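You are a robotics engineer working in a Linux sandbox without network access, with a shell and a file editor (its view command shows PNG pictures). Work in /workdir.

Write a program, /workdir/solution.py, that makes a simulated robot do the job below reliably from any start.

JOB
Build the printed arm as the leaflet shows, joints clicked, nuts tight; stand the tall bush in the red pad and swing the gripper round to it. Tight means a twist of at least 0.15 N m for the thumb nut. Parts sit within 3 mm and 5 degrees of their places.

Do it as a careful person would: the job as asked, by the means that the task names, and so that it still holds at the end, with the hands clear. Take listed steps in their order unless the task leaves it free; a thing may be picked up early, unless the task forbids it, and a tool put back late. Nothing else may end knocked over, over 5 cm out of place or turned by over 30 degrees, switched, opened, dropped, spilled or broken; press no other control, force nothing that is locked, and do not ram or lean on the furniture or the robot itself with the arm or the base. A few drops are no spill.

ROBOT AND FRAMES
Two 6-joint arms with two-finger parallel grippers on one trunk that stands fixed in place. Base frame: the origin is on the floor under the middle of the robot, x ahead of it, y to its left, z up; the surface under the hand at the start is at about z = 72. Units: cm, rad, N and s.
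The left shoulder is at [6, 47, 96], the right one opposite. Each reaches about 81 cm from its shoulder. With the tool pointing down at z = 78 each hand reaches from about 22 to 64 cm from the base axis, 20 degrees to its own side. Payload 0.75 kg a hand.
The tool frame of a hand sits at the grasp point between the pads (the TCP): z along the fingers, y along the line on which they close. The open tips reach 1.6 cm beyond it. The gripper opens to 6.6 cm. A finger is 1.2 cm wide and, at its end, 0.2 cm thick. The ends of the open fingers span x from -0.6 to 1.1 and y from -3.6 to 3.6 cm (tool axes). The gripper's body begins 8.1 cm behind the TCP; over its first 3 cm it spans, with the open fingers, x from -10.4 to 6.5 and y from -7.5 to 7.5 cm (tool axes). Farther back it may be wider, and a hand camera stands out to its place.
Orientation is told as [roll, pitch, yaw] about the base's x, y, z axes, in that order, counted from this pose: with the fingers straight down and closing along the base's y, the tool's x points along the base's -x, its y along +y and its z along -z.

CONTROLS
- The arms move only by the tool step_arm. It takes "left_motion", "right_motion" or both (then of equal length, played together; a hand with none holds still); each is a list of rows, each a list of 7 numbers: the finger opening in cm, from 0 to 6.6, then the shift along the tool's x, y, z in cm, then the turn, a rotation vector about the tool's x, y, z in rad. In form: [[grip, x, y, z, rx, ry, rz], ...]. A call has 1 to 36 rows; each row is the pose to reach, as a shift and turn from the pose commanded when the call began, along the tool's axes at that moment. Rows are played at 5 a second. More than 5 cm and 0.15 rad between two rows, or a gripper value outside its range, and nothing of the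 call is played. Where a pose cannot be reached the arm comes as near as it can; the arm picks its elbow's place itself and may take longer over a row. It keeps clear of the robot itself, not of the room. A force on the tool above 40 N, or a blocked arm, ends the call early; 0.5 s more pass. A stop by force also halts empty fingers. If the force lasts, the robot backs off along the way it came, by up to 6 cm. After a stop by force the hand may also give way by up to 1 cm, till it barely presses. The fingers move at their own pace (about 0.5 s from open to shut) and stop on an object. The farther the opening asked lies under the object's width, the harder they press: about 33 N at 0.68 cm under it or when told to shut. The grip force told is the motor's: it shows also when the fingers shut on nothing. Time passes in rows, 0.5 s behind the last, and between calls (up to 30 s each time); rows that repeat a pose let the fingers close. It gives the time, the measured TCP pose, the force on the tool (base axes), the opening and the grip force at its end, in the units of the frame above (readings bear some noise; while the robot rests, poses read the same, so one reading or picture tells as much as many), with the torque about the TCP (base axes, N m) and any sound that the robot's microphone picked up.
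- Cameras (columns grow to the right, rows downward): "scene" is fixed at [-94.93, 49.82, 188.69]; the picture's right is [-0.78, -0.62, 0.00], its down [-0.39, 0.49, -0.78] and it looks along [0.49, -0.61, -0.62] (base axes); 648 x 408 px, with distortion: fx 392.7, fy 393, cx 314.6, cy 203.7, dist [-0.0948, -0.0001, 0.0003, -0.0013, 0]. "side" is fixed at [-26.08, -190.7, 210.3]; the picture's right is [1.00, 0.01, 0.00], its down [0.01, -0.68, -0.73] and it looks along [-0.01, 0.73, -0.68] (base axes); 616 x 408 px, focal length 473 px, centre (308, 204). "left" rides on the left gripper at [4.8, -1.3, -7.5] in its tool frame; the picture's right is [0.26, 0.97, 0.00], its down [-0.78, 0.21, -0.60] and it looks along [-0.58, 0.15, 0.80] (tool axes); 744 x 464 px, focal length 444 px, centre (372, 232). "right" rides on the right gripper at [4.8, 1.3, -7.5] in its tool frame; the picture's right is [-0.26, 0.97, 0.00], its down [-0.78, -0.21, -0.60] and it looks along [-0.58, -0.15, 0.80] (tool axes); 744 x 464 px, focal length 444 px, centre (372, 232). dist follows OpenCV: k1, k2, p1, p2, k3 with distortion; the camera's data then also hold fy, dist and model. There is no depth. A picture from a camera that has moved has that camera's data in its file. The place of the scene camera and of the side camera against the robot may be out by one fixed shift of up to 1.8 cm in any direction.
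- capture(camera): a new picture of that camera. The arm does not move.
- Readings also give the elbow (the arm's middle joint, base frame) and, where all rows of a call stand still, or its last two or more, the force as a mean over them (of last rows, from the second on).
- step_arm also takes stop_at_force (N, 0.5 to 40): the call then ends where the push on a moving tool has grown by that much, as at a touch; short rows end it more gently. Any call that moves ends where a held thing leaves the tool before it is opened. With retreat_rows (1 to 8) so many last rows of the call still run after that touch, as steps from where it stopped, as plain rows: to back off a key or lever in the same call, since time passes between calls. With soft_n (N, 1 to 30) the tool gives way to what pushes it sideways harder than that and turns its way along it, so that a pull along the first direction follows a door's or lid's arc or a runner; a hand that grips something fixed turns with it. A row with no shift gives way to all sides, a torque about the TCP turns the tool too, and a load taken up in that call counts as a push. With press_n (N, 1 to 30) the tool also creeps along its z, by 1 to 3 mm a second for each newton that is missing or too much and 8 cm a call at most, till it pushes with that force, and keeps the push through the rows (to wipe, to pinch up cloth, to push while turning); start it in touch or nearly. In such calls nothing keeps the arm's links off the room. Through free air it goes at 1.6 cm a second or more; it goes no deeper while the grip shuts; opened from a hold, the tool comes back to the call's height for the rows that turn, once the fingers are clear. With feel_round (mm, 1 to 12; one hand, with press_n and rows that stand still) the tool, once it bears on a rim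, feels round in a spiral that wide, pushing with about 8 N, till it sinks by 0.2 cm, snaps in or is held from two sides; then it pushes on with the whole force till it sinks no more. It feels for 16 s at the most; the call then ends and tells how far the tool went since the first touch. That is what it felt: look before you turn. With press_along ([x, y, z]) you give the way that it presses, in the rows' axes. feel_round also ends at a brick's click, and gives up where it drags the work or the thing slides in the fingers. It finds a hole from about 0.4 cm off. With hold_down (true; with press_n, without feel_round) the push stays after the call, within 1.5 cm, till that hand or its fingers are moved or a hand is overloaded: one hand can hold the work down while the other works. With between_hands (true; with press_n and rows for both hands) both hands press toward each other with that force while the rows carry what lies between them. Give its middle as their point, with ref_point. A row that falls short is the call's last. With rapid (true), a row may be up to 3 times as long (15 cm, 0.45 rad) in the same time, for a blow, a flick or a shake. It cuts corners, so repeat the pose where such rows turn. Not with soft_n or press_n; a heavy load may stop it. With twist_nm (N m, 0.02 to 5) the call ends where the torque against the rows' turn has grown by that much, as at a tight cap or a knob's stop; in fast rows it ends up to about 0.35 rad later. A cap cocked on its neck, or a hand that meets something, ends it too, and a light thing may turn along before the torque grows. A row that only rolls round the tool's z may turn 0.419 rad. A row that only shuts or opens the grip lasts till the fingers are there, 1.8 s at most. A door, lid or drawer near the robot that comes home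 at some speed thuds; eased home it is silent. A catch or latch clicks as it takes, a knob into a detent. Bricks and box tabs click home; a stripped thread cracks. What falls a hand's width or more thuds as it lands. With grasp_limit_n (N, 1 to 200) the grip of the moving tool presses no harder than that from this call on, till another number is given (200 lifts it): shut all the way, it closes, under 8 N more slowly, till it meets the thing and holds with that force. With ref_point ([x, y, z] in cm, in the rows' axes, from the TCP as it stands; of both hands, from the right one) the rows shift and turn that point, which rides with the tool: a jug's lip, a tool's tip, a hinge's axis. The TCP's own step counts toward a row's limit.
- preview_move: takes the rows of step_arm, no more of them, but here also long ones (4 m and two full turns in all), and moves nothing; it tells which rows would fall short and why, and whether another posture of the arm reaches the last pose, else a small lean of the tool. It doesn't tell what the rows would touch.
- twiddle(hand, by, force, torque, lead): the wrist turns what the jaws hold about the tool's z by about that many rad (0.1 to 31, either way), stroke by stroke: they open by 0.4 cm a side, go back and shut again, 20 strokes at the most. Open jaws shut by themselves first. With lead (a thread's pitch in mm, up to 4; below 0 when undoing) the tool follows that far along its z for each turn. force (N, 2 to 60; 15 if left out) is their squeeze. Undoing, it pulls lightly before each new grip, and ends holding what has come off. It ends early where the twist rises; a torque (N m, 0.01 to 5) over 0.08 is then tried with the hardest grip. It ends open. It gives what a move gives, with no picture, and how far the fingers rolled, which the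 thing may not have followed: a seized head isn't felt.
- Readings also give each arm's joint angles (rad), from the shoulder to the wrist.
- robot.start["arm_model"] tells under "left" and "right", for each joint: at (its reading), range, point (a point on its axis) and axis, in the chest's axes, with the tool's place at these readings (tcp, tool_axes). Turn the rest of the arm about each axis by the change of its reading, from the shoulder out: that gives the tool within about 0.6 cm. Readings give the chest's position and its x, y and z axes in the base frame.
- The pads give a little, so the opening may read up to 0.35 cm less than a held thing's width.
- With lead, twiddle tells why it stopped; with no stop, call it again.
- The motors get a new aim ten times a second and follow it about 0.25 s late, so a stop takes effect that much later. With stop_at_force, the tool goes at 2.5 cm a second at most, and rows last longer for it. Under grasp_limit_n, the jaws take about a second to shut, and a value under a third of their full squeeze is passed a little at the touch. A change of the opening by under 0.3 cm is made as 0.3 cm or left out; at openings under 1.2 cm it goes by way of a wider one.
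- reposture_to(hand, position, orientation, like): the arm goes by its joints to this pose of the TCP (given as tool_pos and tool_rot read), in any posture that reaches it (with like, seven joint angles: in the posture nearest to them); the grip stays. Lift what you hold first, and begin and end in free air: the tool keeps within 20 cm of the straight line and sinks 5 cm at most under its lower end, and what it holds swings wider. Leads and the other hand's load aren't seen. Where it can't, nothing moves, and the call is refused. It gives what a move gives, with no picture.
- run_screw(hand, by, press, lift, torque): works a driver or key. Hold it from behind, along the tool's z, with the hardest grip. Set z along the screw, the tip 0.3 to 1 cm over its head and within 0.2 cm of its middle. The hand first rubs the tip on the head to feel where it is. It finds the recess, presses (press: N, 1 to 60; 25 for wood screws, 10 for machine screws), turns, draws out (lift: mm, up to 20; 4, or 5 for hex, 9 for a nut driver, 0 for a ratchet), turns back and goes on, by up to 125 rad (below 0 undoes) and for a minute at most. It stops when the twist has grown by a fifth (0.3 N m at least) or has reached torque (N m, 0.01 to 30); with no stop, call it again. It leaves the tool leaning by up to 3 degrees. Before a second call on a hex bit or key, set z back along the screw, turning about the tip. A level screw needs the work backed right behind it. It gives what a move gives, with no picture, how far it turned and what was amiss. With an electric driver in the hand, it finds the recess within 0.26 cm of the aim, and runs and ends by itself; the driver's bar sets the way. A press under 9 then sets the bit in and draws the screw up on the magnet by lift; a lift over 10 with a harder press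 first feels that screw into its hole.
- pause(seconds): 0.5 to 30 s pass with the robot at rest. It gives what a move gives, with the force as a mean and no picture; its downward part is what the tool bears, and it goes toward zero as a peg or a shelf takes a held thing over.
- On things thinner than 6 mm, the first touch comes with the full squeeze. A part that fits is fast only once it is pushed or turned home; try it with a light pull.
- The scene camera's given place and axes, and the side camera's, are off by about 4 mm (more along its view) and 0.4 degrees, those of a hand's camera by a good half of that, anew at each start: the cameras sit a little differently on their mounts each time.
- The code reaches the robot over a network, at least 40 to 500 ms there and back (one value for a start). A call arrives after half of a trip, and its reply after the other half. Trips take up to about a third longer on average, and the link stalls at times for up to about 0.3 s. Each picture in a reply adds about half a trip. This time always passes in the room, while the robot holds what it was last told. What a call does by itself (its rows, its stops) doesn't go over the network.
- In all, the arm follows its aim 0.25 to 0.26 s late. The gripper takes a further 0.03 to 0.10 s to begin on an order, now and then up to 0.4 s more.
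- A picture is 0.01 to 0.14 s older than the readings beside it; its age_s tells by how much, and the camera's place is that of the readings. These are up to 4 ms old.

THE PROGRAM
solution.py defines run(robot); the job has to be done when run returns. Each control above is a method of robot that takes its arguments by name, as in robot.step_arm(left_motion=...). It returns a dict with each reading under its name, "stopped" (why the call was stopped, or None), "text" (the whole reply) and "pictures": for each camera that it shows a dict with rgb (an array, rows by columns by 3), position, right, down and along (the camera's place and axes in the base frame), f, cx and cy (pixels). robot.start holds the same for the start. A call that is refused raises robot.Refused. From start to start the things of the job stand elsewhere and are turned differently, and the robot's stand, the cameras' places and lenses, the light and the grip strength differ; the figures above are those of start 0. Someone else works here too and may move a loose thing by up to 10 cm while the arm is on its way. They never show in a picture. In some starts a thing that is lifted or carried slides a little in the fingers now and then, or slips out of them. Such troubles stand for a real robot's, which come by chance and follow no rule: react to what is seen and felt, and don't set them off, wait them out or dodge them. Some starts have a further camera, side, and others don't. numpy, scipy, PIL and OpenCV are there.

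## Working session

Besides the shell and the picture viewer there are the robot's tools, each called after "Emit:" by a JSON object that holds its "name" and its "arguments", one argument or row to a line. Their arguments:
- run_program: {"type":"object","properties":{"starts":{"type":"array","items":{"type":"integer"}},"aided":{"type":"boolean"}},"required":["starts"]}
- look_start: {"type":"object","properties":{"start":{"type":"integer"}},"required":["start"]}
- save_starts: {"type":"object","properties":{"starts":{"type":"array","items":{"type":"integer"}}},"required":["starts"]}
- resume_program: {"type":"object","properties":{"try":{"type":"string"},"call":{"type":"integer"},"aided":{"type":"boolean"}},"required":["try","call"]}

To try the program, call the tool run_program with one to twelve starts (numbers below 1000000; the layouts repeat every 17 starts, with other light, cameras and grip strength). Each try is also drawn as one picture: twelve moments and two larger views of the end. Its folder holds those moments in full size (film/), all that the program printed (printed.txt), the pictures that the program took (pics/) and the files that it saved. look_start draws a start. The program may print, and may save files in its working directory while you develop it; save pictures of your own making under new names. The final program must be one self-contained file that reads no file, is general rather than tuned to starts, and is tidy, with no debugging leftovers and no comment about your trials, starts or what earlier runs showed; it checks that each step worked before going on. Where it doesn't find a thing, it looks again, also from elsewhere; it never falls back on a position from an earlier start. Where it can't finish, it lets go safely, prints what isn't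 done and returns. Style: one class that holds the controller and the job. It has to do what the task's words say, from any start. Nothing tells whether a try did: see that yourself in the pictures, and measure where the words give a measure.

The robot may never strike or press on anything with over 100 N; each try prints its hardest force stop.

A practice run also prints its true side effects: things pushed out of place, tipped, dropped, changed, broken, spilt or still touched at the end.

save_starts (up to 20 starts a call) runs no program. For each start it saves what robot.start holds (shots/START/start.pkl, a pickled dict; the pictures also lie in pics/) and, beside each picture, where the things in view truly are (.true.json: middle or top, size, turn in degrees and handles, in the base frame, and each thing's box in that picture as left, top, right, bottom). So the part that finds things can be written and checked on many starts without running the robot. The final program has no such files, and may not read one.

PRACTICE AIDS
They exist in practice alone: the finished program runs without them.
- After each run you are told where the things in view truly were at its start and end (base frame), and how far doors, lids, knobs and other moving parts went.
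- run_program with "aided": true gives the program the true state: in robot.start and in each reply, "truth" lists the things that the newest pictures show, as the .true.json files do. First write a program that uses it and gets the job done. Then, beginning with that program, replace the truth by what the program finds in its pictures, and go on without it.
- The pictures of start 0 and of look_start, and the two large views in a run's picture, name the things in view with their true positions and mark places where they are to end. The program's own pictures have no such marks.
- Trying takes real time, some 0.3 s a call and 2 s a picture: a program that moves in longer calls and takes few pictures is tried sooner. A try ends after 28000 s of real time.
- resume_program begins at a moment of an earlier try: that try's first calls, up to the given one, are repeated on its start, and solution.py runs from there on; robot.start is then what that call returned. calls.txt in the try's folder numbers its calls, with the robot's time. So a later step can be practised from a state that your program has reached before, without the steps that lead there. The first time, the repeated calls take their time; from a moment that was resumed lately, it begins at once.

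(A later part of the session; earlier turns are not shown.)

Emit:
{"name": "run_program", "arguments": {
  "starts": [141,142,143,144,145,146,147,148,149,150,151,152]
}}

```text
start 141: the program ran to its end; ended at 2723 s after 1693 calls; force stops 0; side effects: none; picture: runs/048_start141/film.png
truly, at the start (base frame, cm): arm foot middle [53.7, 24.2, 73.2], turned -117.0 degrees; gear motor middle [43.2, 7.4, 73.9], turned -122.0 degrees; motor clamp middle [32.6, -7.6, 72.5], turned -94.0 degrees; tall bush middle [40.3, -17.7, 73.8], turned -121.0 degrees; arm column middle [57.8, 12.4, 76.6], turned -88.0 degrees; shoulder bracket middle [70.2, 18.3, 75.6], turned -70.0 degrees; upper arm middle [57.4, -26.4, 73.6], turned -106.0 degrees; forearm middle [48.8, -25.6, 73.2], turned -12.0 degrees; elbow cap middle [32.2, -20.8, 72.7], turned -109.0 degrees; gripper body middle [52.5, -13.3, 73.2], turned -110.0 degrees; gripper finger middle [36.5, -27.1, 72.6], turned -79.0 degrees; gripper finger middle [38.6, -33.6, 72.6], turned -94.0 degrees; thumb nut middle [34.5, 15.2, 72.7], turned -165.0 degrees; thumb nut middle [33.0, 10.0, 72.7], turned 160.0 degrees; thumb nut middle [40.8, 21.8, 72.7], turned 180.0 degrees; thumb nut middle [34.8, 22.6, 72.7], turned -163.0 degrees
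truly, at the end (base frame, cm): arm foot middle [52.4, 0.5, 85.4], turned -122.0 degrees; gear motor middle [53.5, -0.1, 97.0], turned -120.0 degrees; motor clamp middle [53.3, -0.1, 99.3], turned -121.0 degrees; tall bush middle [40.7, -6.5, 74.2], turned -110.0 degrees; arm column middle [52.4, 0.5, 90.0], turned -122.0 degrees; shoulder bracket middle [53.0, 0.2, 97.0], turned -121.0 degrees; upper arm middle [46.7, -1.3, 96.4], turned -120.0 degrees; forearm middle [42.9, -6.3, 89.2], turned -120.0 degrees; elbow cap middle [42.9, -4.9, 95.1], turned -120.0 degrees; gripper body middle [41.2, -6.9, 82.1], turned -120.0 degrees; gripper finger middle [41.7, -4.8, 78.1], turned -120.0 degrees; gripper finger middle [39.5, -8.4, 78.2], turned -120.0 degrees; thumb nut middle [50.6, -2.7, 86.1], turned -169.0 degrees; thumb nut middle [54.4, 3.6, 86.1], turned 156.0 degrees; thumb nut middle [52.0, -2.2, 100.5], turned -57.0 degrees; thumb nut middle [54.6, 2.1, 100.6], turned -160.0 degrees
Setback: the bracket has been moved
The arm is built, and its gripper is at the bush.

start 142: the program ran to its end; ended at 2974 s after 1632 calls; force stops 0; side effects: none; picture: runs/048_start142/film.png
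truly, at the start (base frame, cm): arm foot middle [54.0, 21.7, 73.2], turned -65.0 degrees; gear motor middle [44.0, 0.1, 73.9], turned -122.0 degrees; motor clamp middle [29.3, 1.7, 72.5], turned -98.0 degrees; tall bush middle [38.0, -15.4, 73.8], turned -115.0 degrees; arm column middle [65.5, 8.9, 76.6], turned -71.0 degrees; shoulder bracket middle [63.9, 18.6, 75.6], turned -91.0 degrees; upper arm middle [56.7, -21.0, 73.6], turned -87.0 degrees; forearm middle [48.1, -30.5, 73.2], turned -2.0 degrees; elbow cap middle [41.1, -23.0, 72.7], turned -95.0 degrees; gripper body middle [44.8, -12.8, 73.2], turned -88.0 degrees; gripper finger middle [32.6, -27.8, 72.6], turned -93.0 degrees; gripper finger middle [36.4, -32.6, 72.6], turned -73.0 degrees; thumb nut middle [42.3, 12.3, 72.7], turned -156.0 degrees; thumb nut middle [33.7, 13.4, 72.7], turned -146.0 degrees; thumb nut middle [43.1, 25.1, 72.7], turned 161.0 degrees; thumb nut middle [47.2, 11.5, 72.7], turned -179.0 degrees
truly, at the end (base frame, cm): arm foot middle [52.5, 0.5, 85.4], turned -120.0 degrees; gear motor middle [53.6, -0.1, 97.0], turned -119.0 degrees; arm column middle [52.5, 0.5, 90.0], turned -120.0 degrees; shoulder bracket middle [53.0, 0.2, 97.0], turned -120.0 degrees; upper arm middle [46.8, -1.4, 96.3], turned -119.0 degrees; forearm middle [43.2, -6.3, 89.0], turned -119.0 degrees; gripper body middle [41.5, -6.8, 81.8], turned -119.0 degrees; gripper finger middle [39.9, -8.4, 77.9], turned -119.0 degrees; gripper finger middle [42.0, -4.7, 77.9], turned -119.0 degrees; thumb nut middle [54.3, 3.7, 86.1], turned -173.0 degrees; thumb nut middle [50.7, -2.7, 86.1], turned -167.0 degrees; waist hub middle [52.5, 0.5, 83.7], turned to -44.8 degrees (shut 0.0, open -75.0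)
truly, parts that move: waist hub turns from 0 (shut) to -75 (open) degrees: -0 at the start, -44.8 to -0 on the way, -44.8 at the end
The arm is built, and its gripper is at the bush.

start 143: the program ran to its end; ended at 4020 s after 2680 calls; force stops 0; side effects: none; picture: runs/048_start143/film.png
truly, at the start (base frame, cm): arm foot middle [51.2, 11.6, 73.2], turned -100.0 degrees; gear motor middle [37.9, 9.5, 73.9], turned -87.0 degrees; motor clamp middle [39.3, -8.1, 72.5], turned -82.0 degrees; tall bush middle [49.7, -9.8, 73.8], turned -76.0 degrees; arm column middle [61.2, 19.2, 76.6], turned -87.0 degrees; shoulder bracket middle [71.1, 14.3, 75.6], turned -122.0 degrees; upper arm middle [60.5, -16.9, 73.6], turned -93.0 degrees; forearm middle [53.9, -28.1, 73.2], turned 4.0 degrees; elbow cap middle [51.9, -14.9, 72.7], turned -83.0 degrees; gripper body middle [45.1, -18.9, 73.2], turned -98.0 degrees; gripper finger middle [41.2, -27.0, 72.6], turned -79.0 degrees; gripper finger middle [45.6, -35.3, 72.6], turned -71.0 degrees; thumb nut middle [34.6, 20.9, 72.7], turned 164.0 degrees; thumb nut middle [37.6, 15.3, 72.7], turned 157.0 degrees; thumb nut middle [48.1, 22.5, 72.7], turned -159.0 degrees; thumb nut middle [42.6, 23.9, 72.7], turned 178.0 degrees
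truly, at the end (base frame, cm): arm foot middle [57.5, 0.5, 85.4], turned -121.0 degrees; gear motor middle [58.6, -0.1, 97.0], turned -120.0 degrees; motor clamp middle [58.4, -0.1, 99.3], turned -120.0 degrees; tall bush middle [45.7, -6.7, 74.2], turned -86.0 degrees; arm column middle [57.5, 0.5, 90.0], turned -120.0 degrees; shoulder bracket middle [58.0, 0.2, 97.0], turned -120.0 degrees; upper arm middle [51.8, -1.4, 96.5], turned -120.0 degrees; forearm middle [48.1, -6.4, 89.3], turned -120.0 degrees; gripper body middle [46.3, -7.0, 82.2], turned -120.0 degrees; gripper finger middle [44.7, -8.5, 78.3], turned -120.0 degrees; gripper finger middle [46.8, -4.9, 78.3], turned -120.0 degrees; thumb nut middle [59.4, 3.7, 86.1], turned -178.0 degrees; thumb nut middle [55.6, -2.7, 86.1], turned 133.0 degrees; thumb nut middle [59.6, 2.1, 100.6], turned 155.0 degrees; thumb nut middle [57.1, -2.2, 100.5], turned 44.0 degrees; waist hub middle [57.5, 0.5, 83.7], turned to -45.6 degrees (shut 0.0, open -75.0)
truly, parts that move: waist hub turns from 0 (shut) to -75 (open) degrees: -0 at the start, -45.6 to -0 on the way, -45.6 at the end
The arm is built, and its gripper is at the bush.

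start 144: the program ran to its end; ended at 2698 s after 1594 calls; force stops 0; side effects: none; picture: runs/048_start144/film.png
truly, at the start (base frame, cm): arm foot middle [57.6, 22.1, 73.2], turned -85.0 degrees; gear motor middle [43.8, 4.4, 73.9], turned -82.0 degrees; motor clamp middle [32.7, 3.4, 72.5], turned -105.0 degrees; tall bush middle [41.0, -16.9, 73.8], turned -67.0 degrees; arm column middle [44.7, 12.4, 76.6], turned -64.0 degrees; shoulder bracket middle [67.2, 21.6, 75.6], turned -124.0 degrees; upper arm middle [55.9, -16.7, 73.6], turned -85.0 degrees; forearm middle [48.8, -25.6, 73.2], turned -12.0 degrees; elbow cap middle [29.9, -19.5, 72.7], turned -67.0 degrees; gripper body middle [34.2, -8.9, 73.2], turned -80.0 degrees; gripper finger middle [36.1, -28.2, 72.6], turned -89.0 degrees; gripper finger middle [35.7, -34.6, 72.6], turned -75.0 degrees; thumb nut middle [39.1, 26.5, 72.7], turned 145.0 degrees; thumb nut middle [39.1, 17.7, 72.7], turned 149.0 degrees; thumb nut middle [43.5, 20.3, 72.7], turned -177.0 degrees; thumb nut middle [33.1, 19.1, 72.7], turned 171.0 degrees
truly, at the end (base frame, cm): arm foot middle [52.5, 0.5, 85.4], turned -120.0 degrees; gear motor middle [53.6, -0.1, 97.0], turned -119.0 degrees; motor clamp middle [53.4, -0.1, 99.3], turned -120.0 degrees; tall bush middle [40.7, -6.7, 74.2], turned -52.0 degrees; arm column middle [52.5, 0.5, 90.0], turned -121.0 degrees; shoulder bracket middle [53.0, 0.2, 97.0], turned -120.0 degrees; upper arm middle [46.8, -1.4, 96.4], turned -119.0 degrees; forearm middle [43.2, -6.3, 89.1], turned -119.0 degrees; elbow cap middle [43.0, -5.1, 95.1], turned 60.0 degrees; gripper body middle [41.5, -6.9, 82.0], turned -119.0 degrees; gripper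 finger middle [39.9, -8.4, 78.1], turned -119.0 degrees; gripper finger middle [41.9, -4.8, 78.0], turned -119.0 degrees; thumb nut middle [50.7, -2.7, 86.1], turned 125.0 degrees; thumb nut middle [54.3, 3.7, 86.1], turned 13.0 degrees; thumb nut middle [52.1, -2.2, 100.5], turned -59.0 degrees; thumb nut middle [54.6, 2.1, 100.6], turned 174.0 degrees
The arm is built, and its gripper is at the bush.

start 145: the program ran to its end; ended at 3684 s after 2003 calls; force stops 0; side effects: none; picture: runs/048_start145/film.png
truly, at the start (base frame, cm): arm foot middle [53.8, 15.3, 73.2], turned -90.0 degrees; gear motor middle [41.9, 12.6, 73.9], turned -96.0 degrees; motor clamp middle [42.2, 3.4, 72.5], turned -89.0 degrees; tall bush middle [44.8, -17.8, 73.8], turned -84.0 degrees; arm column middle [47.9, 5.2, 76.6], turned -71.0 degrees; shoulder bracket middle [62.7, 23.9, 75.6], turned -63.0 degrees; upper arm middle [68.6, -23.0, 73.6], turned -91.0 degrees; forearm middle [55.6, -19.1, 73.2], turned -28.0 degrees; elbow cap middle [33.9, -15.9, 72.7], turned -95.0 degrees; gripper body middle [36.5, -8.7, 73.2], turned -116.0 degrees; gripper finger middle [42.3, -26.7, 72.6], turned -90.0 degrees; gripper finger middle [56.7, -34.4, 72.6], turned -109.0 degrees; thumb nut middle [49.5, 24.6, 72.7], turned -171.0 degrees; thumb nut middle [47.6, 19.2, 72.7], turned 165.0 degrees; thumb nut middle [44.3, 27.5, 72.7], turned -177.0 degrees; thumb nut middle [36.7, 21.5, 72.7], turned 169.0 degrees
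truly, at the end (base frame, cm): arm foot middle [57.4, 0.5, 85.4], turned -120.0 degrees; gear motor middle [58.5, -0.1, 97.0], turned -119.0 degrees; motor clamp middle [58.3, -0.1, 99.3], turned -120.0 degrees; tall bush middle [45.7, -6.7, 74.2], turned -48.0 degrees; arm column middle [57.4, 0.5, 90.0], turned -120.0 degrees; shoulder bracket middle [57.9, 0.2, 97.0], turned -120.0 degrees; upper arm middle [51.8, -1.4, 96.3], turned -119.0 degrees; forearm middle [48.2, -6.4, 89.0], turned -119.0 degrees; elbow cap middle [48.0, -5.1, 94.9], turned -119.0 degrees; gripper body middle [46.4, -6.9, 81.8], turned -119.0 degrees; gripper finger middle [44.9, -8.5, 77.9], turned -119.0 degrees; gripper finger middle [46.9, -4.8, 77.9], turned -119.0 degrees; thumb nut middle [59.3, 3.7, 86.1], turned 122.0 degrees; thumb nut middle [57.1, -2.2, 100.5], turned 5.0 degrees; thumb nut middle [59.5, 2.2, 100.6], turned -175.0 degrees; waist hub middle [57.5, 0.5, 83.7], turned to -44.9 degrees (shut 0.0, open -75.0)
truly, parts that move: waist hub turns from 0 (shut) to -75 (open) degrees: -44.9 at the start, -44.9 to -44.9 on the way, -44.9 at the end
Setback: the motor has been moved
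The arm is built, and its gripper is at the bush.

start 146: the program ran to its end; ended at 2606 s after 1599 calls; force stops 0; side effects: none; picture: runs/048_start146/film.png
truly, at the start (base frame, cm): arm foot middle [46.4, 24.5, 73.2], turned -88.0 degrees; gear motor middle [44.1, 9.8, 73.9], turned -60.0 degrees; motor clamp middle [32.5, -2.6, 72.5], turned -114.0 degrees; tall bush middle [31.4, -21.0, 73.8], turned -92.0 degrees; arm column middle [62.7, 15.3, 76.6], turned -80.0 degrees; shoulder bracket middle [55.9, 23.0, 75.6], turned -103.0 degrees; upper arm middle [58.2, -22.0, 73.6], turned -84.0 degrees; forearm middle [48.2, -25.6, 73.2], turned -3.0 degrees; elbow cap middle [28.9, -13.3, 72.7], turned -115.0 degrees; gripper body middle [40.3, -18.5, 73.2], turned -126.0 degrees; gripper finger middle [34.4, -26.9, 72.6], turned -104.0 degrees; gripper finger middle [31.1, -32.9, 72.6], turned -98.0 degrees; thumb nut middle [29.7, 14.6, 72.7], turned -169.0 degrees; thumb nut middle [39.8, 21.0, 72.7], turned -165.0 degrees; thumb nut middle [34.0, 27.9, 72.7], turned -177.0 degrees; thumb nut middle [33.4, 7.3, 72.7], turned -157.0 degrees
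truly, at the end (base frame, cm): arm foot middle [52.4, 0.5, 85.4], turned -120.0 degrees; gear motor middle [53.5, -0.1, 97.0], turned -120.0 degrees; motor clamp middle [53.4, -0.1, 99.3], turned -121.0 degrees; tall bush middle [40.8, -6.5, 74.2], turned 119.0 degrees; arm column middle [52.4, 0.5, 90.0], turned -121.0 degrees; shoulder bracket middle [53.0, 0.2, 97.0], turned -120.0 degrees; upper arm middle [46.8, -1.4, 96.3], turned -120.0 degrees; forearm middle [43.1, -6.3, 89.1], turned -120.0 degrees; elbow cap middle [43.0, -5.0, 95.1], turned -119.0 degrees; gripper body middle [41.4, -6.8, 81.9], turned -120.0 degrees; gripper finger middle [39.8, -8.3, 78.0], turned -120.0 degrees; gripper finger middle [41.9, -4.7, 78.0], turned -120.0 degrees; thumb nut middle [54.4, 3.7, 86.1], turned -172.0 degrees; thumb nut middle [54.6, 2.1, 100.6], turned 163.0 degrees; thumb nut middle [52.0, -2.2, 100.5], turned -17.0 degrees; waist hub middle [52.5, 0.5, 83.7], turned to -45.1 degrees (shut 0.0, open -75.0)
truly, parts that move: waist hub turns from 0 (shut) to -75 (open) degrees: -45.1 at the start, -45.1 to -45.1 on the way, -45.1 at the end
The arm is built, and its gripper is at the bush.

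start 147: the program ran to its end; ended at 3028 s after 1963 calls; force stops 0; side effects: none; picture: runs/048_start147/film.png
truly, at the start (base frame, cm): arm foot middle [51.1, 24.7, 73.2], turned -90.0 degrees; gear motor middle [39.7, 10.9, 73.9], turned -79.0 degrees; motor clamp middle [41.2, -1.1, 72.5], turned -89.0 degrees; tall bush middle [46.3, -15.9, 73.8], turned -118.0 degrees; arm column middle [58.5, 20.4, 76.6], turned -107.0 degrees; shoulder bracket middle [74.5, 20.5, 75.6], turned -86.0 degrees; upper arm middle [61.5, -27.9, 73.6], turned -79.0 degrees; forearm middle [53.8, -25.6, 73.2], turned -12.0 degrees; elbow cap middle [37.7, -17.0, 72.7], turned -106.0 degrees; gripper body middle [37.2, -9.8, 73.2], turned -68.0 degrees; gripper finger middle [37.4, -27.8, 72.6], turned -98.0 degrees; gripper finger middle [43.0, -34.3, 72.6], turned -114.0 degrees; thumb nut middle [44.1, 29.3, 72.7], turned -159.0 degrees; thumb nut middle [52.2, 9.9, 72.7], turned 159.0 degrees; thumb nut middle [38.8, 30.2, 72.7], turned 179.0 degrees; thumb nut middle [42.9, 23.6, 72.7], turned -180.0 degrees
truly, at the end (base frame, cm): arm foot middle [57.5, 0.5, 85.4], turned -120.0 degrees; gear motor middle [58.6, -0.1, 97.0], turned -119.0 degrees; motor clamp middle [58.3, -0.1, 99.3], turned -121.0 degrees; tall bush middle [45.7, -6.7, 74.2], turned -87.0 degrees; arm column middle [57.5, 0.5, 90.0], turned -120.0 degrees; shoulder bracket middle [58.0, 0.2, 97.0], turned -120.0 degrees; upper arm middle [51.8, -1.4, 96.3], turned -119.0 degrees; forearm middle [48.1, -6.4, 89.1], turned -119.0 degrees; elbow cap middle [48.0, -5.1, 95.1], turned 61.0 degrees; gripper body middle [46.4, -7.0, 82.0], turned -119.0 degrees; gripper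 finger middle [46.8, -4.9, 78.0], turned -119.0 degrees; gripper finger middle [44.8, -8.5, 78.1], turned -119.0 degrees; thumb nut middle [55.6, -2.7, 86.1], turned -178.0 degrees; thumb nut middle [59.4, 3.7, 86.1], turned 19.0 degrees; thumb nut middle [59.6, 2.1, 100.6], turned 177.0 degrees; thumb nut middle [57.1, -2.2, 100.5], turned 16.0 degrees
Setback: the brass nut is gone from its place
The arm is built, and its gripper is at the bush.

start 148: the program ran to its end; ended at 3042 s after 2030 calls; force stops 0; side effects: none; picture: runs/048_start148/film.png
truly, at the start (base frame, cm): arm foot middle [45.9, 12.0, 73.2], turned -96.0 degrees; gear motor middle [43.7, 1.2, 73.9], turned -72.0 degrees; motor clamp middle [30.0, -4.6, 72.5], turned -85.0 degrees; tall bush middle [28.1, -15.2, 73.8], turned -85.0 degrees; arm column middle [66.2, 12.2, 76.6], turned -91.0 degrees; shoulder bracket middle [59.0, 25.7, 75.6], turned -88.0 degrees; upper arm middle [55.2, -26.8, 73.6], turned -89.0 degrees; forearm middle [49.2, -24.5, 73.2], turned -8.0 degrees; elbow cap middle [41.6, -10.1, 72.7], turned -117.0 degrees; gripper body middle [39.4, -17.9, 73.2], turned -93.0 degrees; gripper finger middle [40.1, -27.8, 72.6], turned -78.0 degrees; gripper finger middle [33.5, -34.1, 72.6], turned -65.0 degrees; thumb nut middle [33.2, 13.5, 72.7], turned -148.0 degrees; thumb nut middle [29.7, 6.8, 72.7], turned -179.0 degrees; thumb nut middle [40.5, 20.3, 72.7], turned -161.0 degrees; thumb nut middle [38.2, 8.4, 72.7], turned -165.0 degrees
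truly, at the end (base frame, cm): arm foot middle [52.5, 0.5, 85.4], turned -120.0 degrees; gear motor middle [53.6, -0.1, 97.0], turned -119.0 degrees; motor clamp middle [53.4, -0.1, 99.3], turned -120.0 degrees; tall bush middle [40.8, -6.6, 74.2], turned 107.0 degrees; arm column middle [52.4, 0.5, 90.0], turned -120.0 degrees; shoulder bracket middle [53.0, 0.2, 97.0], turned -120.0 degrees; upper arm middle [46.8, -1.4, 96.3], turned -119.0 degrees; forearm middle [43.2, -6.4, 89.0], turned -119.0 degrees; elbow cap middle [43.1, -5.1, 95.0], turned -118.0 degrees; gripper body middle [41.5, -6.9, 81.9], turned -119.0 degrees; gripper finger middle [42.0, -4.8, 77.9], turned -119.0 degrees; gripper finger middle [39.9, -8.4, 78.0], turned -119.0 degrees; thumb nut middle [50.7, -2.7, 86.1], turned -152.0 degrees; thumb nut middle [54.3, 3.7, 86.1], turned -180.0 degrees; thumb nut middle [52.1, -2.2, 100.5], turned -17.0 degrees; thumb nut middle [54.6, 2.2, 100.6], turned 172.0 degrees
truly, parts that move: waist hub turns from 0 (shut) to -75 (open) degrees: -0 at the start, -44.6 to -0 on the way, -44.6 at the end
The arm is built, and its gripper is at the bush.

start 149: the program ran to its end; ended at 2554 s after 1660 calls; force stops 0; side effects: none; picture: runs/048_start149/film.png
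truly, at the start (base frame, cm): arm foot middle [50.5, 19.3, 73.2], turned -94.0 degrees; gear motor middle [37.4, 9.0, 73.9], turned -85.0 degrees; motor clamp middle [28.6, -0.4, 72.5], turned -75.0 degrees; tall bush middle [29.5, -15.3, 73.8], turned -72.0 degrees; arm column middle [56.9, 16.0, 76.6], turned -109.0 degrees; shoulder bracket middle [65.1, 24.2, 75.6], turned -72.0 degrees; upper arm middle [56.2, -19.9, 73.6], turned -89.0 degrees; forearm middle [48.9, -25.3, 73.2], turned -1.0 degrees; elbow cap middle [45.5, -11.1, 72.7], turned -76.0 degrees; gripper body middle [40.2, -19.5, 73.2], turned -55.0 degrees; gripper finger middle [40.9, -27.4, 72.6], turned -99.0 degrees; gripper finger middle [31.9, -30.7, 72.6], turned -107.0 degrees; thumb nut middle [45.2, 24.5, 72.7], turned -178.0 degrees; thumb nut middle [42.0, 19.4, 72.7], turned -150.0 degrees; thumb nut middle [33.7, 27.3, 72.7], turned 160.0 degrees; thumb nut middle [28.7, 21.9, 72.7], turned -147.0 degrees
truly, at the end (base frame, cm): arm foot middle [52.5, 0.5, 85.4], turned -121.0 degrees; gear motor middle [53.5, -0.1, 97.0], turned -120.0 degrees; motor clamp middle [53.4, -0.1, 99.3], turned -121.0 degrees; tall bush middle [40.8, -6.5, 74.2], turned 139.0 degrees; arm column middle [52.5, 0.5, 90.0], turned -121.0 degrees; shoulder bracket middle [53.0, 0.1, 97.0], turned -121.0 degrees; upper arm middle [46.8, -1.3, 96.3], turned -120.0 degrees; forearm middle [43.0, -6.3, 89.0], turned -120.0 degrees; elbow cap middle [43.0, -4.9, 95.0], turned 60.0 degrees; gripper body middle [41.3, -6.9, 81.9], turned -120.0 degrees; gripper finger middle [41.8, -4.7, 78.0], turned -120.0 degrees; gripper finger middle [39.7, -8.3, 78.0], turned -120.0 degrees; thumb nut middle [54.4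, 3.6, 86.1], turned 159.0 degrees; thumb nut middle [50.6, -2.7, 86.1], turned 166.0 degrees; thumb nut middle [54.6, 2.1, 100.6], turned 178.0 degrees; thumb nut middle [52.0, -2.2, 100.5], turned 22.0 degrees
The arm is built, and its gripper is at the bush.

start 150: the program ran to its end; ended at 4136 s after 2211 calls; force stops 1, the hardest at 40 N; side effects: none; picture: runs/048_start150/film.png
truly, at the start (base frame, cm): arm foot middle [49.4, 20.6, 73.2], turned -77.0 degrees; gear motor middle [35.9, 7.8, 73.9], turned -104.0 degrees; motor clamp middle [47.3, 0.3, 72.5], turned -93.0 degrees; tall bush middle [34.2, -24.9, 73.8], turned -85.0 degrees; arm column middle [56.3, 10.5, 76.6], turned -111.0 degrees; shoulder bracket middle [67.6, 9.6, 75.6], turned -56.0 degrees; upper arm middle [55.6, -26.9, 73.6], turned -91.0 degrees; forearm middle [48.6, -34.0, 73.2], turned -6.0 degrees; elbow cap middle [31.5, -20.9, 72.7], turned -92.0 degrees; gripper body middle [48.8, -15.6, 73.2], turned -86.0 degrees; gripper finger middle [39.2, -31.0, 72.6], turned -118.0 degrees; gripper finger middle [46.9, -23.8, 72.6], turned -89.0 degrees; thumb nut middle [40.0, 22.2, 72.7], turned 156.0 degrees; thumb nut middle [45.8, 8.8, 72.7], turned 165.0 degrees; thumb nut middle [34.6, 24.4, 72.7], turned -147.0 degrees; thumb nut middle [32.8, 14.9, 72.7], turned 163.0 degrees
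truly, at the end (base frame, cm): arm foot middle [52.4, -4.5, 85.4], turned -121.0 degrees; gear motor middle [53.5, -5.1, 97.0], turned -120.0 degrees; motor clamp middle [53.3, -5.1, 99.3], turned -122.0 degrees; tall bush middle [40.8, -11.5, 74.2], turned 126.0 degrees; arm column middle [52.4, -4.6, 90.0], turned -121.0 degrees; shoulder bracket middle [53.0, -4.9, 97.0], turned -120.0 degrees; upper arm middle [46.8, -6.4, 96.3], turned -120.0 degrees; forearm middle [43.1, -11.3, 89.1], turned -120.0 degrees; elbow cap middle [43.0, -10.0, 95.0], turned -116.0 degrees; gripper body middle [41.4, -11.9, 81.9], turned -120.0 degrees; gripper finger middle [39.8, -13.4, 78.0], turned -120.0 degrees; gripper finger middle [41.8, -9.8, 78.0], turned -120.0 degrees; thumb nut middle [50.6, -7.7, 86.1], turned 130.0 degrees; thumb nut middle [54.4, -1.4, 86.1], turned 102.0 degrees; thumb nut middle [54.6, -2.9, 100.6], turned -158.0 degrees; thumb nut middle [52.0, -7.2, 100.5], turned -111.0 degrees
Setback: the forearm slipped out of the right hand
Setback: the forearm is gone from its place
The arm is built, and its gripper is at the bush.

start 151: the program ran to its end; ended at 2555 s after 1633 calls; force stops 0; side effects: none; picture: runs/048_start151/film.png
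truly, at the start (base frame, cm): arm foot middle [50.4, 15.3, 73.2], turned -79.0 degrees; gear motor middle [39.6, 10.9, 73.9], turned -80.0 degrees; motor clamp middle [35.4, -6.5, 72.5], turned -99.0 degrees; tall bush middle [32.5, -28.0, 73.8], turned -72.0 degrees; arm column middle [62.0, 7.8, 76.6], turned -60.0 degrees; shoulder bracket middle [63.1, 19.0, 75.6], turned -56.0 degrees; upper arm middle [56.3, -16.6, 73.6], turned -83.0 degrees; forearm middle [50.1, -17.3, 73.2], turned -1.0 degrees; elbow cap middle [34.1, -15.9, 72.7], turned -109.0 degrees; gripper body middle [42.1, -14.6, 73.2], turned -68.0 degrees; gripper finger middle [40.3, -25.6, 72.6], turned -123.0 degrees; gripper finger middle [39.1, -36.0, 72.6], turned -54.0 degrees; thumb nut middle [46.1, 26.2, 72.7], turned -156.0 degrees; thumb nut middle [34.6, 29.6, 72.7], turned 159.0 degrees; waist hub middle [52.5, 0.5, 83.7], turned to -0.0 degrees (shut 0.0, open -75.0)
truly, at the end (base frame, cm): arm foot middle [52.4, 0.5, 85.4], turned -121.0 degrees; gear motor middle [53.5, -0.1, 97.0], turned -120.0 degrees; motor clamp middle [53.4, -0.1, 99.3], turned -121.0 degrees; tall bush middle [40.7, -6.7, 74.2], turned 162.0 degrees; arm column middle [52.4, 0.5, 90.0], turned -121.0 degrees; shoulder bracket middle [53.0, 0.2, 97.0], turned -121.0 degrees; upper arm middle [46.7, -1.3, 96.4], turned -120.0 degrees; forearm middle [43.0, -6.3, 89.2], turned -120.0 degrees; gripper body middle [41.2, -7.0, 82.1], turned -120.0 degrees; gripper finger middle [39.6, -8.5, 78.2], turned -120.0 degrees; gripper finger middle [41.7, -4.9, 78.2], turned -120.0 degrees; thumb nut middle [54.4, 3.6, 86.1], turned -176.0 degrees; thumb nut middle [50.6, -2.7, 86.1], turned 34.0 degrees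; waist hub middle [52.5, 0.5, 83.7], turned to -46.3 degrees (shut 0.0, open -75.0)
truly, parts that move: waist hub turns from 0 (shut) to -75 (open) degrees: -0 at the start, -46.3 to -0 on the way, -46.3 at the end
The arm is built, and its gripper is at the bush.

start 152: the program ran to its end; ended at 3019 s after 1956 calls; force stops 1, the hardest at 40 N; side effects: none; picture: runs/048_start152/film.png
truly, at the start (base frame, cm): arm foot middle [55.7, 15.3, 73.2], turned -64.0 degrees; gear motor middle [38.2, 9.1, 73.9], turned -92.0 degrees; motor clamp middle [43.5, -5.0, 72.5], turned -65.0 degrees; tall bush middle [38.6, -24.8, 73.8], turned -91.0 degrees; arm column middle [67.2, -2.2, 76.6], turned -127.0 degrees; shoulder bracket middle [69.8, 11.2, 75.6], turned -93.0 degrees; upper arm middle [57.9, -30.5, 73.6], turned -83.0 degrees; forearm middle [48.9, -30.2, 73.2], turned -11.0 degrees; elbow cap middle [41.1, -19.6, 72.7], turned -65.0 degrees; gripper body middle [54.2, -15.9, 73.2], turned -82.0 degrees; gripper finger middle [37.5, -32.5, 72.6], turned -91.0 degrees; gripper finger middle [33.6, -36.6, 72.6], turned -98.0 degrees; thumb nut middle [38.1, 22.4, 72.7], turned -167.0 degrees; thumb nut middle [45.8, 15.7, 72.7], turned 159.0 degrees; thumb nut middle [43.5, 23.3, 72.7], turned -145.0 degrees; thumb nut middle [39.7, 17.7, 72.7], turned -165.0 degrees
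truly, at the end (base frame, cm): arm foot middle [52.5, -4.5, 85.4], turned -121.0 degrees; gear motor middle [53.5, -5.1, 97.0], turned -120.0 degrees; motor clamp middle [53.3, -5.1, 99.3], turned -122.0 degrees; arm column middle [52.5, -4.5, 90.0], turned -121.0 degrees; shoulder bracket middle [53.0, -4.9, 97.0], turned -121.0 degrees; upper arm middle [46.8, -6.4, 96.3], turned -120.0 degrees; forearm middle [43.1, -11.3, 89.1], turned -120.0 degrees; gripper body middle [41.3, -11.9, 81.9], turned -120.0 degrees; gripper finger middle [41.8, -9.8, 78.0], turned -120.0 degrees; gripper finger middle [39.7, -13.4, 78.1], turned -120.0 degrees; thumb nut middle [54.4, -1.3, 86.1], turned -176.0 degrees; thumb nut middle [50.6, -7.7, 86.1], turned 112.0 degrees; thumb nut middle [52.0, -7.2, 100.5], turned 58.0 degrees; waist hub middle [52.5, -4.5, 83.7], turned to -45.7 degrees (shut 0.0, open -75.0)
truly, parts that move: waist hub turns from 0 (shut) to -75 (open) degrees: -0 at the start, -45.7 to -0 on the way, -45.7 at the end
Setback: the brass nut is gone from its place
Setback: the clamp doesn't go on
The arm is built, and its gripper is at the bush.
```

```bash
cd /workdir && cmp solution.py v/final048.py && echo same && ls runs/048_start142 runs/048_start152 && ls runs/048_start142/film && tail -n 8 runs/048_start142/printed.txt runs/048_start152/printed.txt
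```

```text
same
runs/048_start142:
calls.txt
film
film.png
pics
printed.txt
solution.py

runs/048_start152:
calls.txt
film
film.png
pics
printed.txt
solution.py
00_0s.png
01_68s.png
02_167s.png
03_260s.png
04_407s.png
05_773s.png
06_954s.png
07_1311s.png
08_1618s.png
09_1988s.png
10_2720s.png
11_2974s.png
==> runs/048_start142/printed.txt <==
The arm is built, and its gripper is at the bush.

==> runs/048_start152/printed.txt <==
Setback: the brass nut is gone from its place
Setback: the clamp doesn't go on
The arm is built, and its gripper is at the bush.
```

View /workdir/runs/048_start142/film.png

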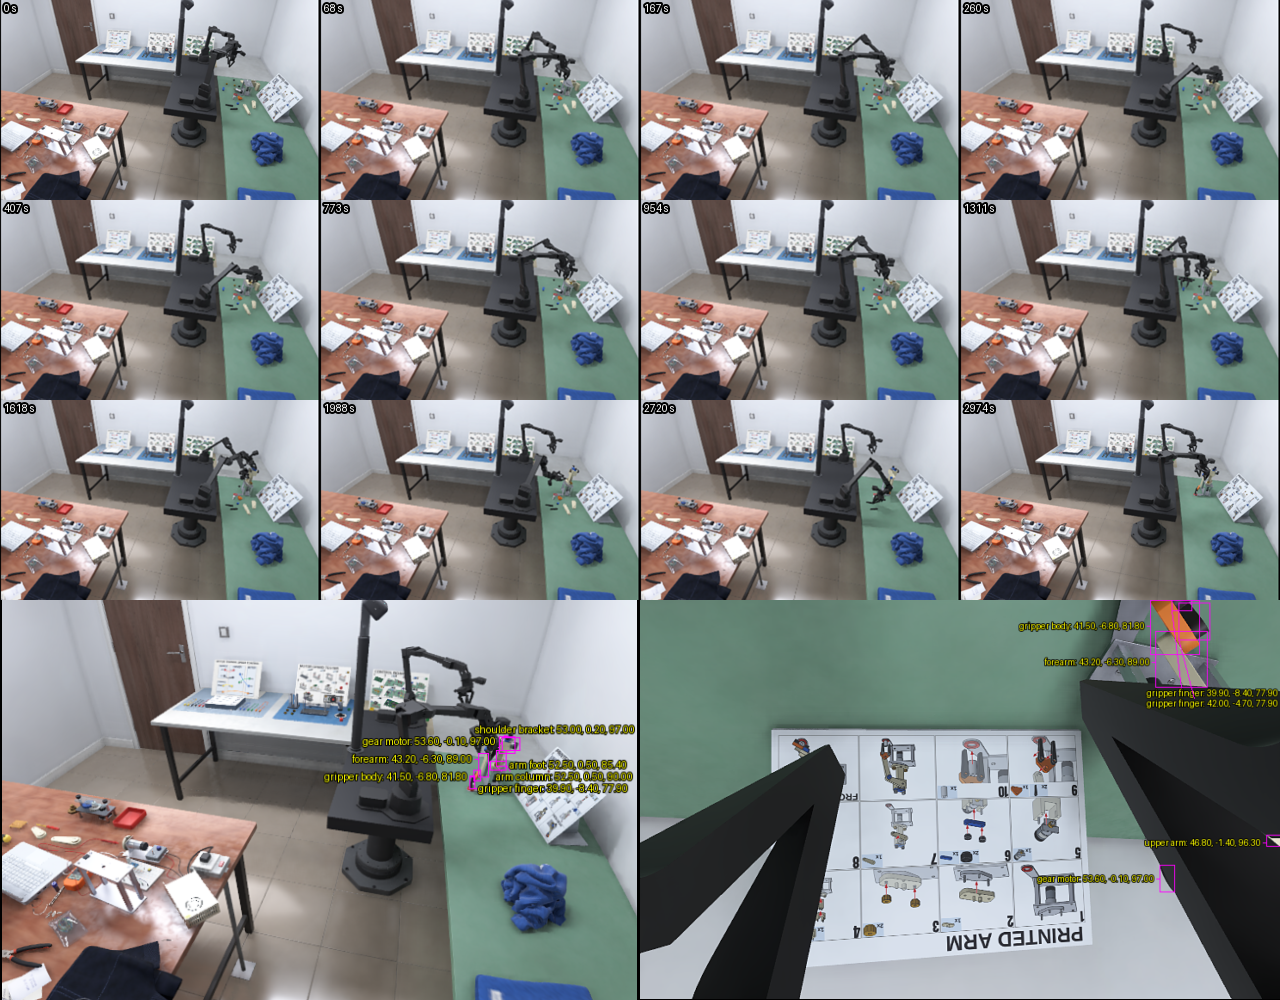

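View /workdir/runs/048_start152/film.png

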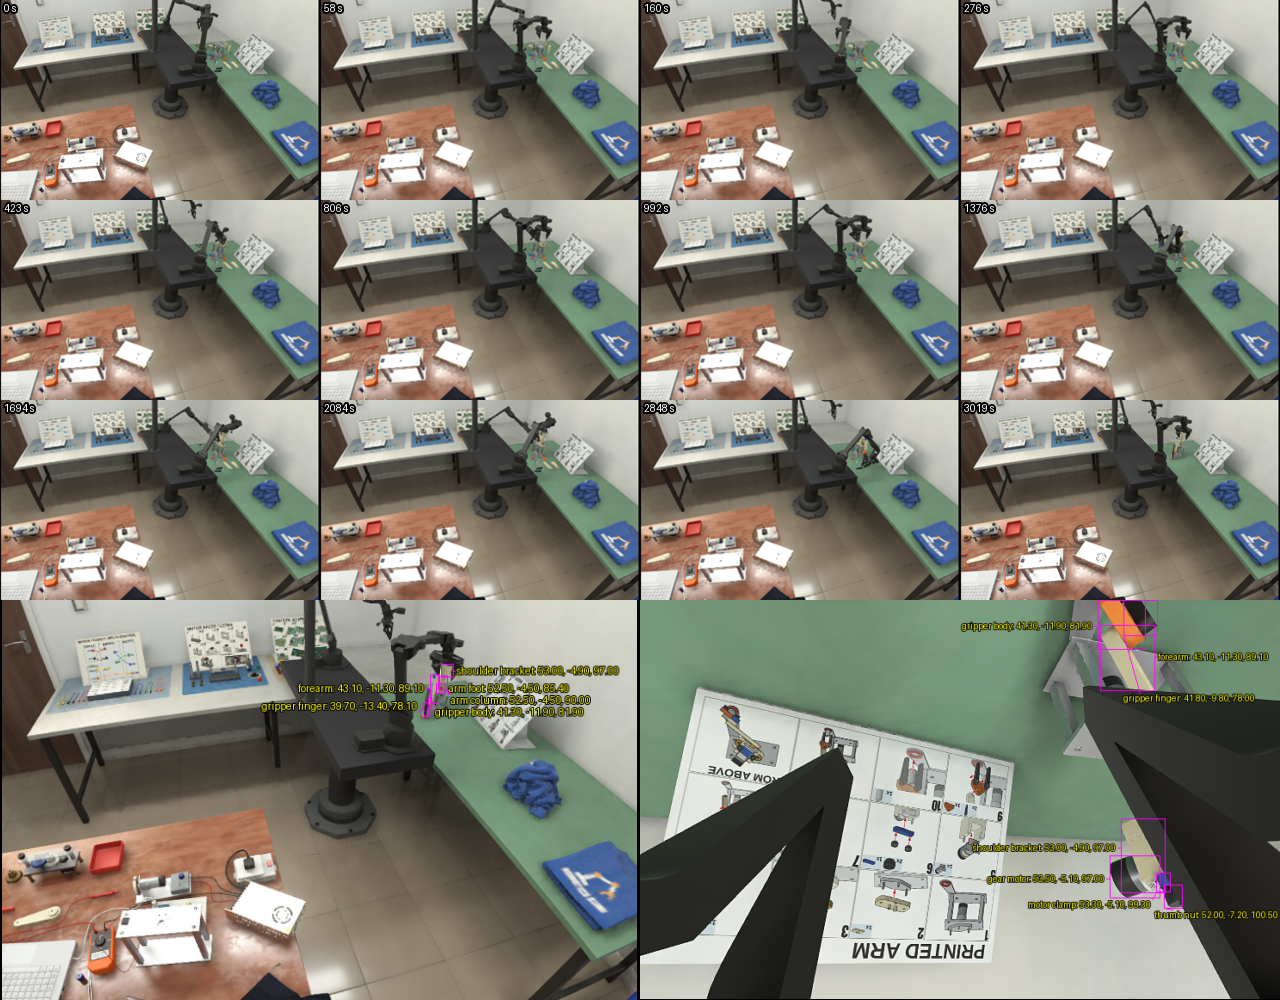

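```bash
cd /workdir && cat dev/shots.py; for r in 142 152; do echo $r; ls runs/048_start$r/pics | grep png | tail -n 14; tail -n 30 runs/048_start$r/calls.txt | cut -c1-140; done
```

```text
# python dev/shots.py RUN t0 t1 [cols scale]: montage of the pictures taken between two robot times
import sys,glob,os,json,cv2,numpy as np
r='/workdir/runs/'+sys.argv[1]; t0,t1=map(float,sys.argv[2:4]); cols=int(sys.argv[4]) if len(sys.argv)>4 else 3; sc=float(sys.argv[5]) if len(sys.argv)>5 else .62
caps=[l.split() for l in open(r+'/calls.txt') if 'capture' in l]
pics=sorted((p for p in glob.glob(r+'/pics/*.png') if not os.path.basename(p).startswith('000')),key=lambda p:int(os.path.basename(p).split('_')[0]))
print(len(caps),len(pics)); ims=[]
for c,p in zip(caps,pics):
    if t0<=float(c[1])<=t1:
        d=json.load(open(p[:-3]+'json')); print(c[0],c[1],os.path.basename(p),d['position'],np.round(d['along'],2))
        im=cv2.resize(cv2.imread(p),None,fx=sc,fy=sc,interpolation=cv2.INTER_AREA); cv2.putText(im,'%s %s'%(c[1],os.path.basename(p)[:-4]),(4,16),0,.55,(0,0,255),2); ims.append(im)
while len(ims)%cols: ims.append(0*ims[0])
cv2.imwrite('/workdir/v/m.png',np.vstack([np.hstack(ims[i:i+cols]) for i in range(0,len(ims),cols)]))
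142
836_right.png
839_left.png
840_right.png
843_left.png
845_left.png
856_right.png
871_right.png
888_right.png
906_right.png
925_right.png
942_right.png
960_right.png
977_right.png
995_right.png
1603 2927.2 s capture
1604 2929.6 s step_arm
1605 2930.0 s capture
1606 2931.8 s step_arm
1607 2933.2 s step_arm
1608 2934.6 s step_arm
1609 2935.9 s step_arm
1610 2937.1 s step_arm
1611 2938.6 s step_arm
1612 2940.1 s step_arm
1613 2940.4 s capture
1614 2943.3 s step_arm
1615 2947.1 s step_arm
1616 2947.5 s capture
1617 2948.4 s capture
1618 2949.2 s capture
1619 2951.7 s step_arm
1620 2952.0 s capture
1621 2952.9 s capture
1622 2954.8 s step_arm
1623 2955.2 s capture
1624 2956.0 s capture
1625 2958.7 s step_arm
1626 2961.0 s step_arm
1627 2961.3 s capture
1628 2962.2 s capture
1629 2963.0 s capture
1630 2963.8 s capture
1631 2971.2 s step_arm
1632 2974.3 s step_arm
152
930_left.png
936_right.png
937_left.png
949_right.png
950_left.png
970_right.png
972_right.png
974_right.png
976_right.png
985_right.png
987_right.png
989_left.png
994_right.png
995_left.png
1927 2978.5 s step_arm
1928 2985.3 s step_arm
1929 2985.4 s capture
1930 2987.3 s step_arm
1931 2987.4 s capture
1932 2988.9 s step_arm
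1933 2990.1 s step_arm
1934 2991.0 s step_arm
1935 2992.0 s step_arm
1936 2993.0 s step_arm
1937 2994.0 s step_arm
1938 2995.7 s step_arm
1939 2999.3 s step_arm
1940 2999.4 s capture
1941 2999.8 s capture
1942 3000.2 s capture
1943 3002.4 s step_arm
1944 3002.4 s capture
1945 3002.9 s capture
1946 3004.4 s step_arm
1947 3004.5 s capture
1948 3004.9 s capture
1949 3006.2 s step_arm
1950 3008.2 s step_arm
1951 3008.3 s capture
1952 3008.7 s capture
1953 3009.1 s capture
1954 3009.4 s capture
1955 3015.9 s step_arm
1956 3018.9 s step_arm
```

```bash
cd /workdir && for r in 142 152; do ls runs/048_start$r/pics/*.png | wc -l; grep -c capture runs/048_start$r/calls.txt; done
python - <<'E'
import glob,os,cv2,numpy as np
rows=[]
for r in (142,152):
    pics=sorted(glob.glob(f'/workdir/runs/048_start{r}/pics/*.png'),key=lambda p:int(os.path.basename(p).split('_')[0]))
    print([os.path.basename(p) for p in pics[-6:]])
    ims=[]
    for p in pics[-6:]:
        im=cv2.resize(cv2.imread(p),(496,309),interpolation=cv2.INTER_AREA); cv2.putText(im,'%d %s'%(r,os.path.basename(p)[:-4]),(4,16),0,.55,(0,0,255),2); ims.append(im)
    rows+= [np.hstack(ims[:3]),np.hstack(ims[3:])]
cv2.imwrite('/workdir/v/m.png',np.vstack(rows))
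E
```

```text
313
309
371
367
['1696_left.png', '1697_right.png', '1700_left.png', '1701_right.png', '1702_left.png', '1703_right.png']
['2020_left.png', '2021_right.png', '2024_left.png', '2025_right.png', '2026_left.png', '2027_right.png']
```

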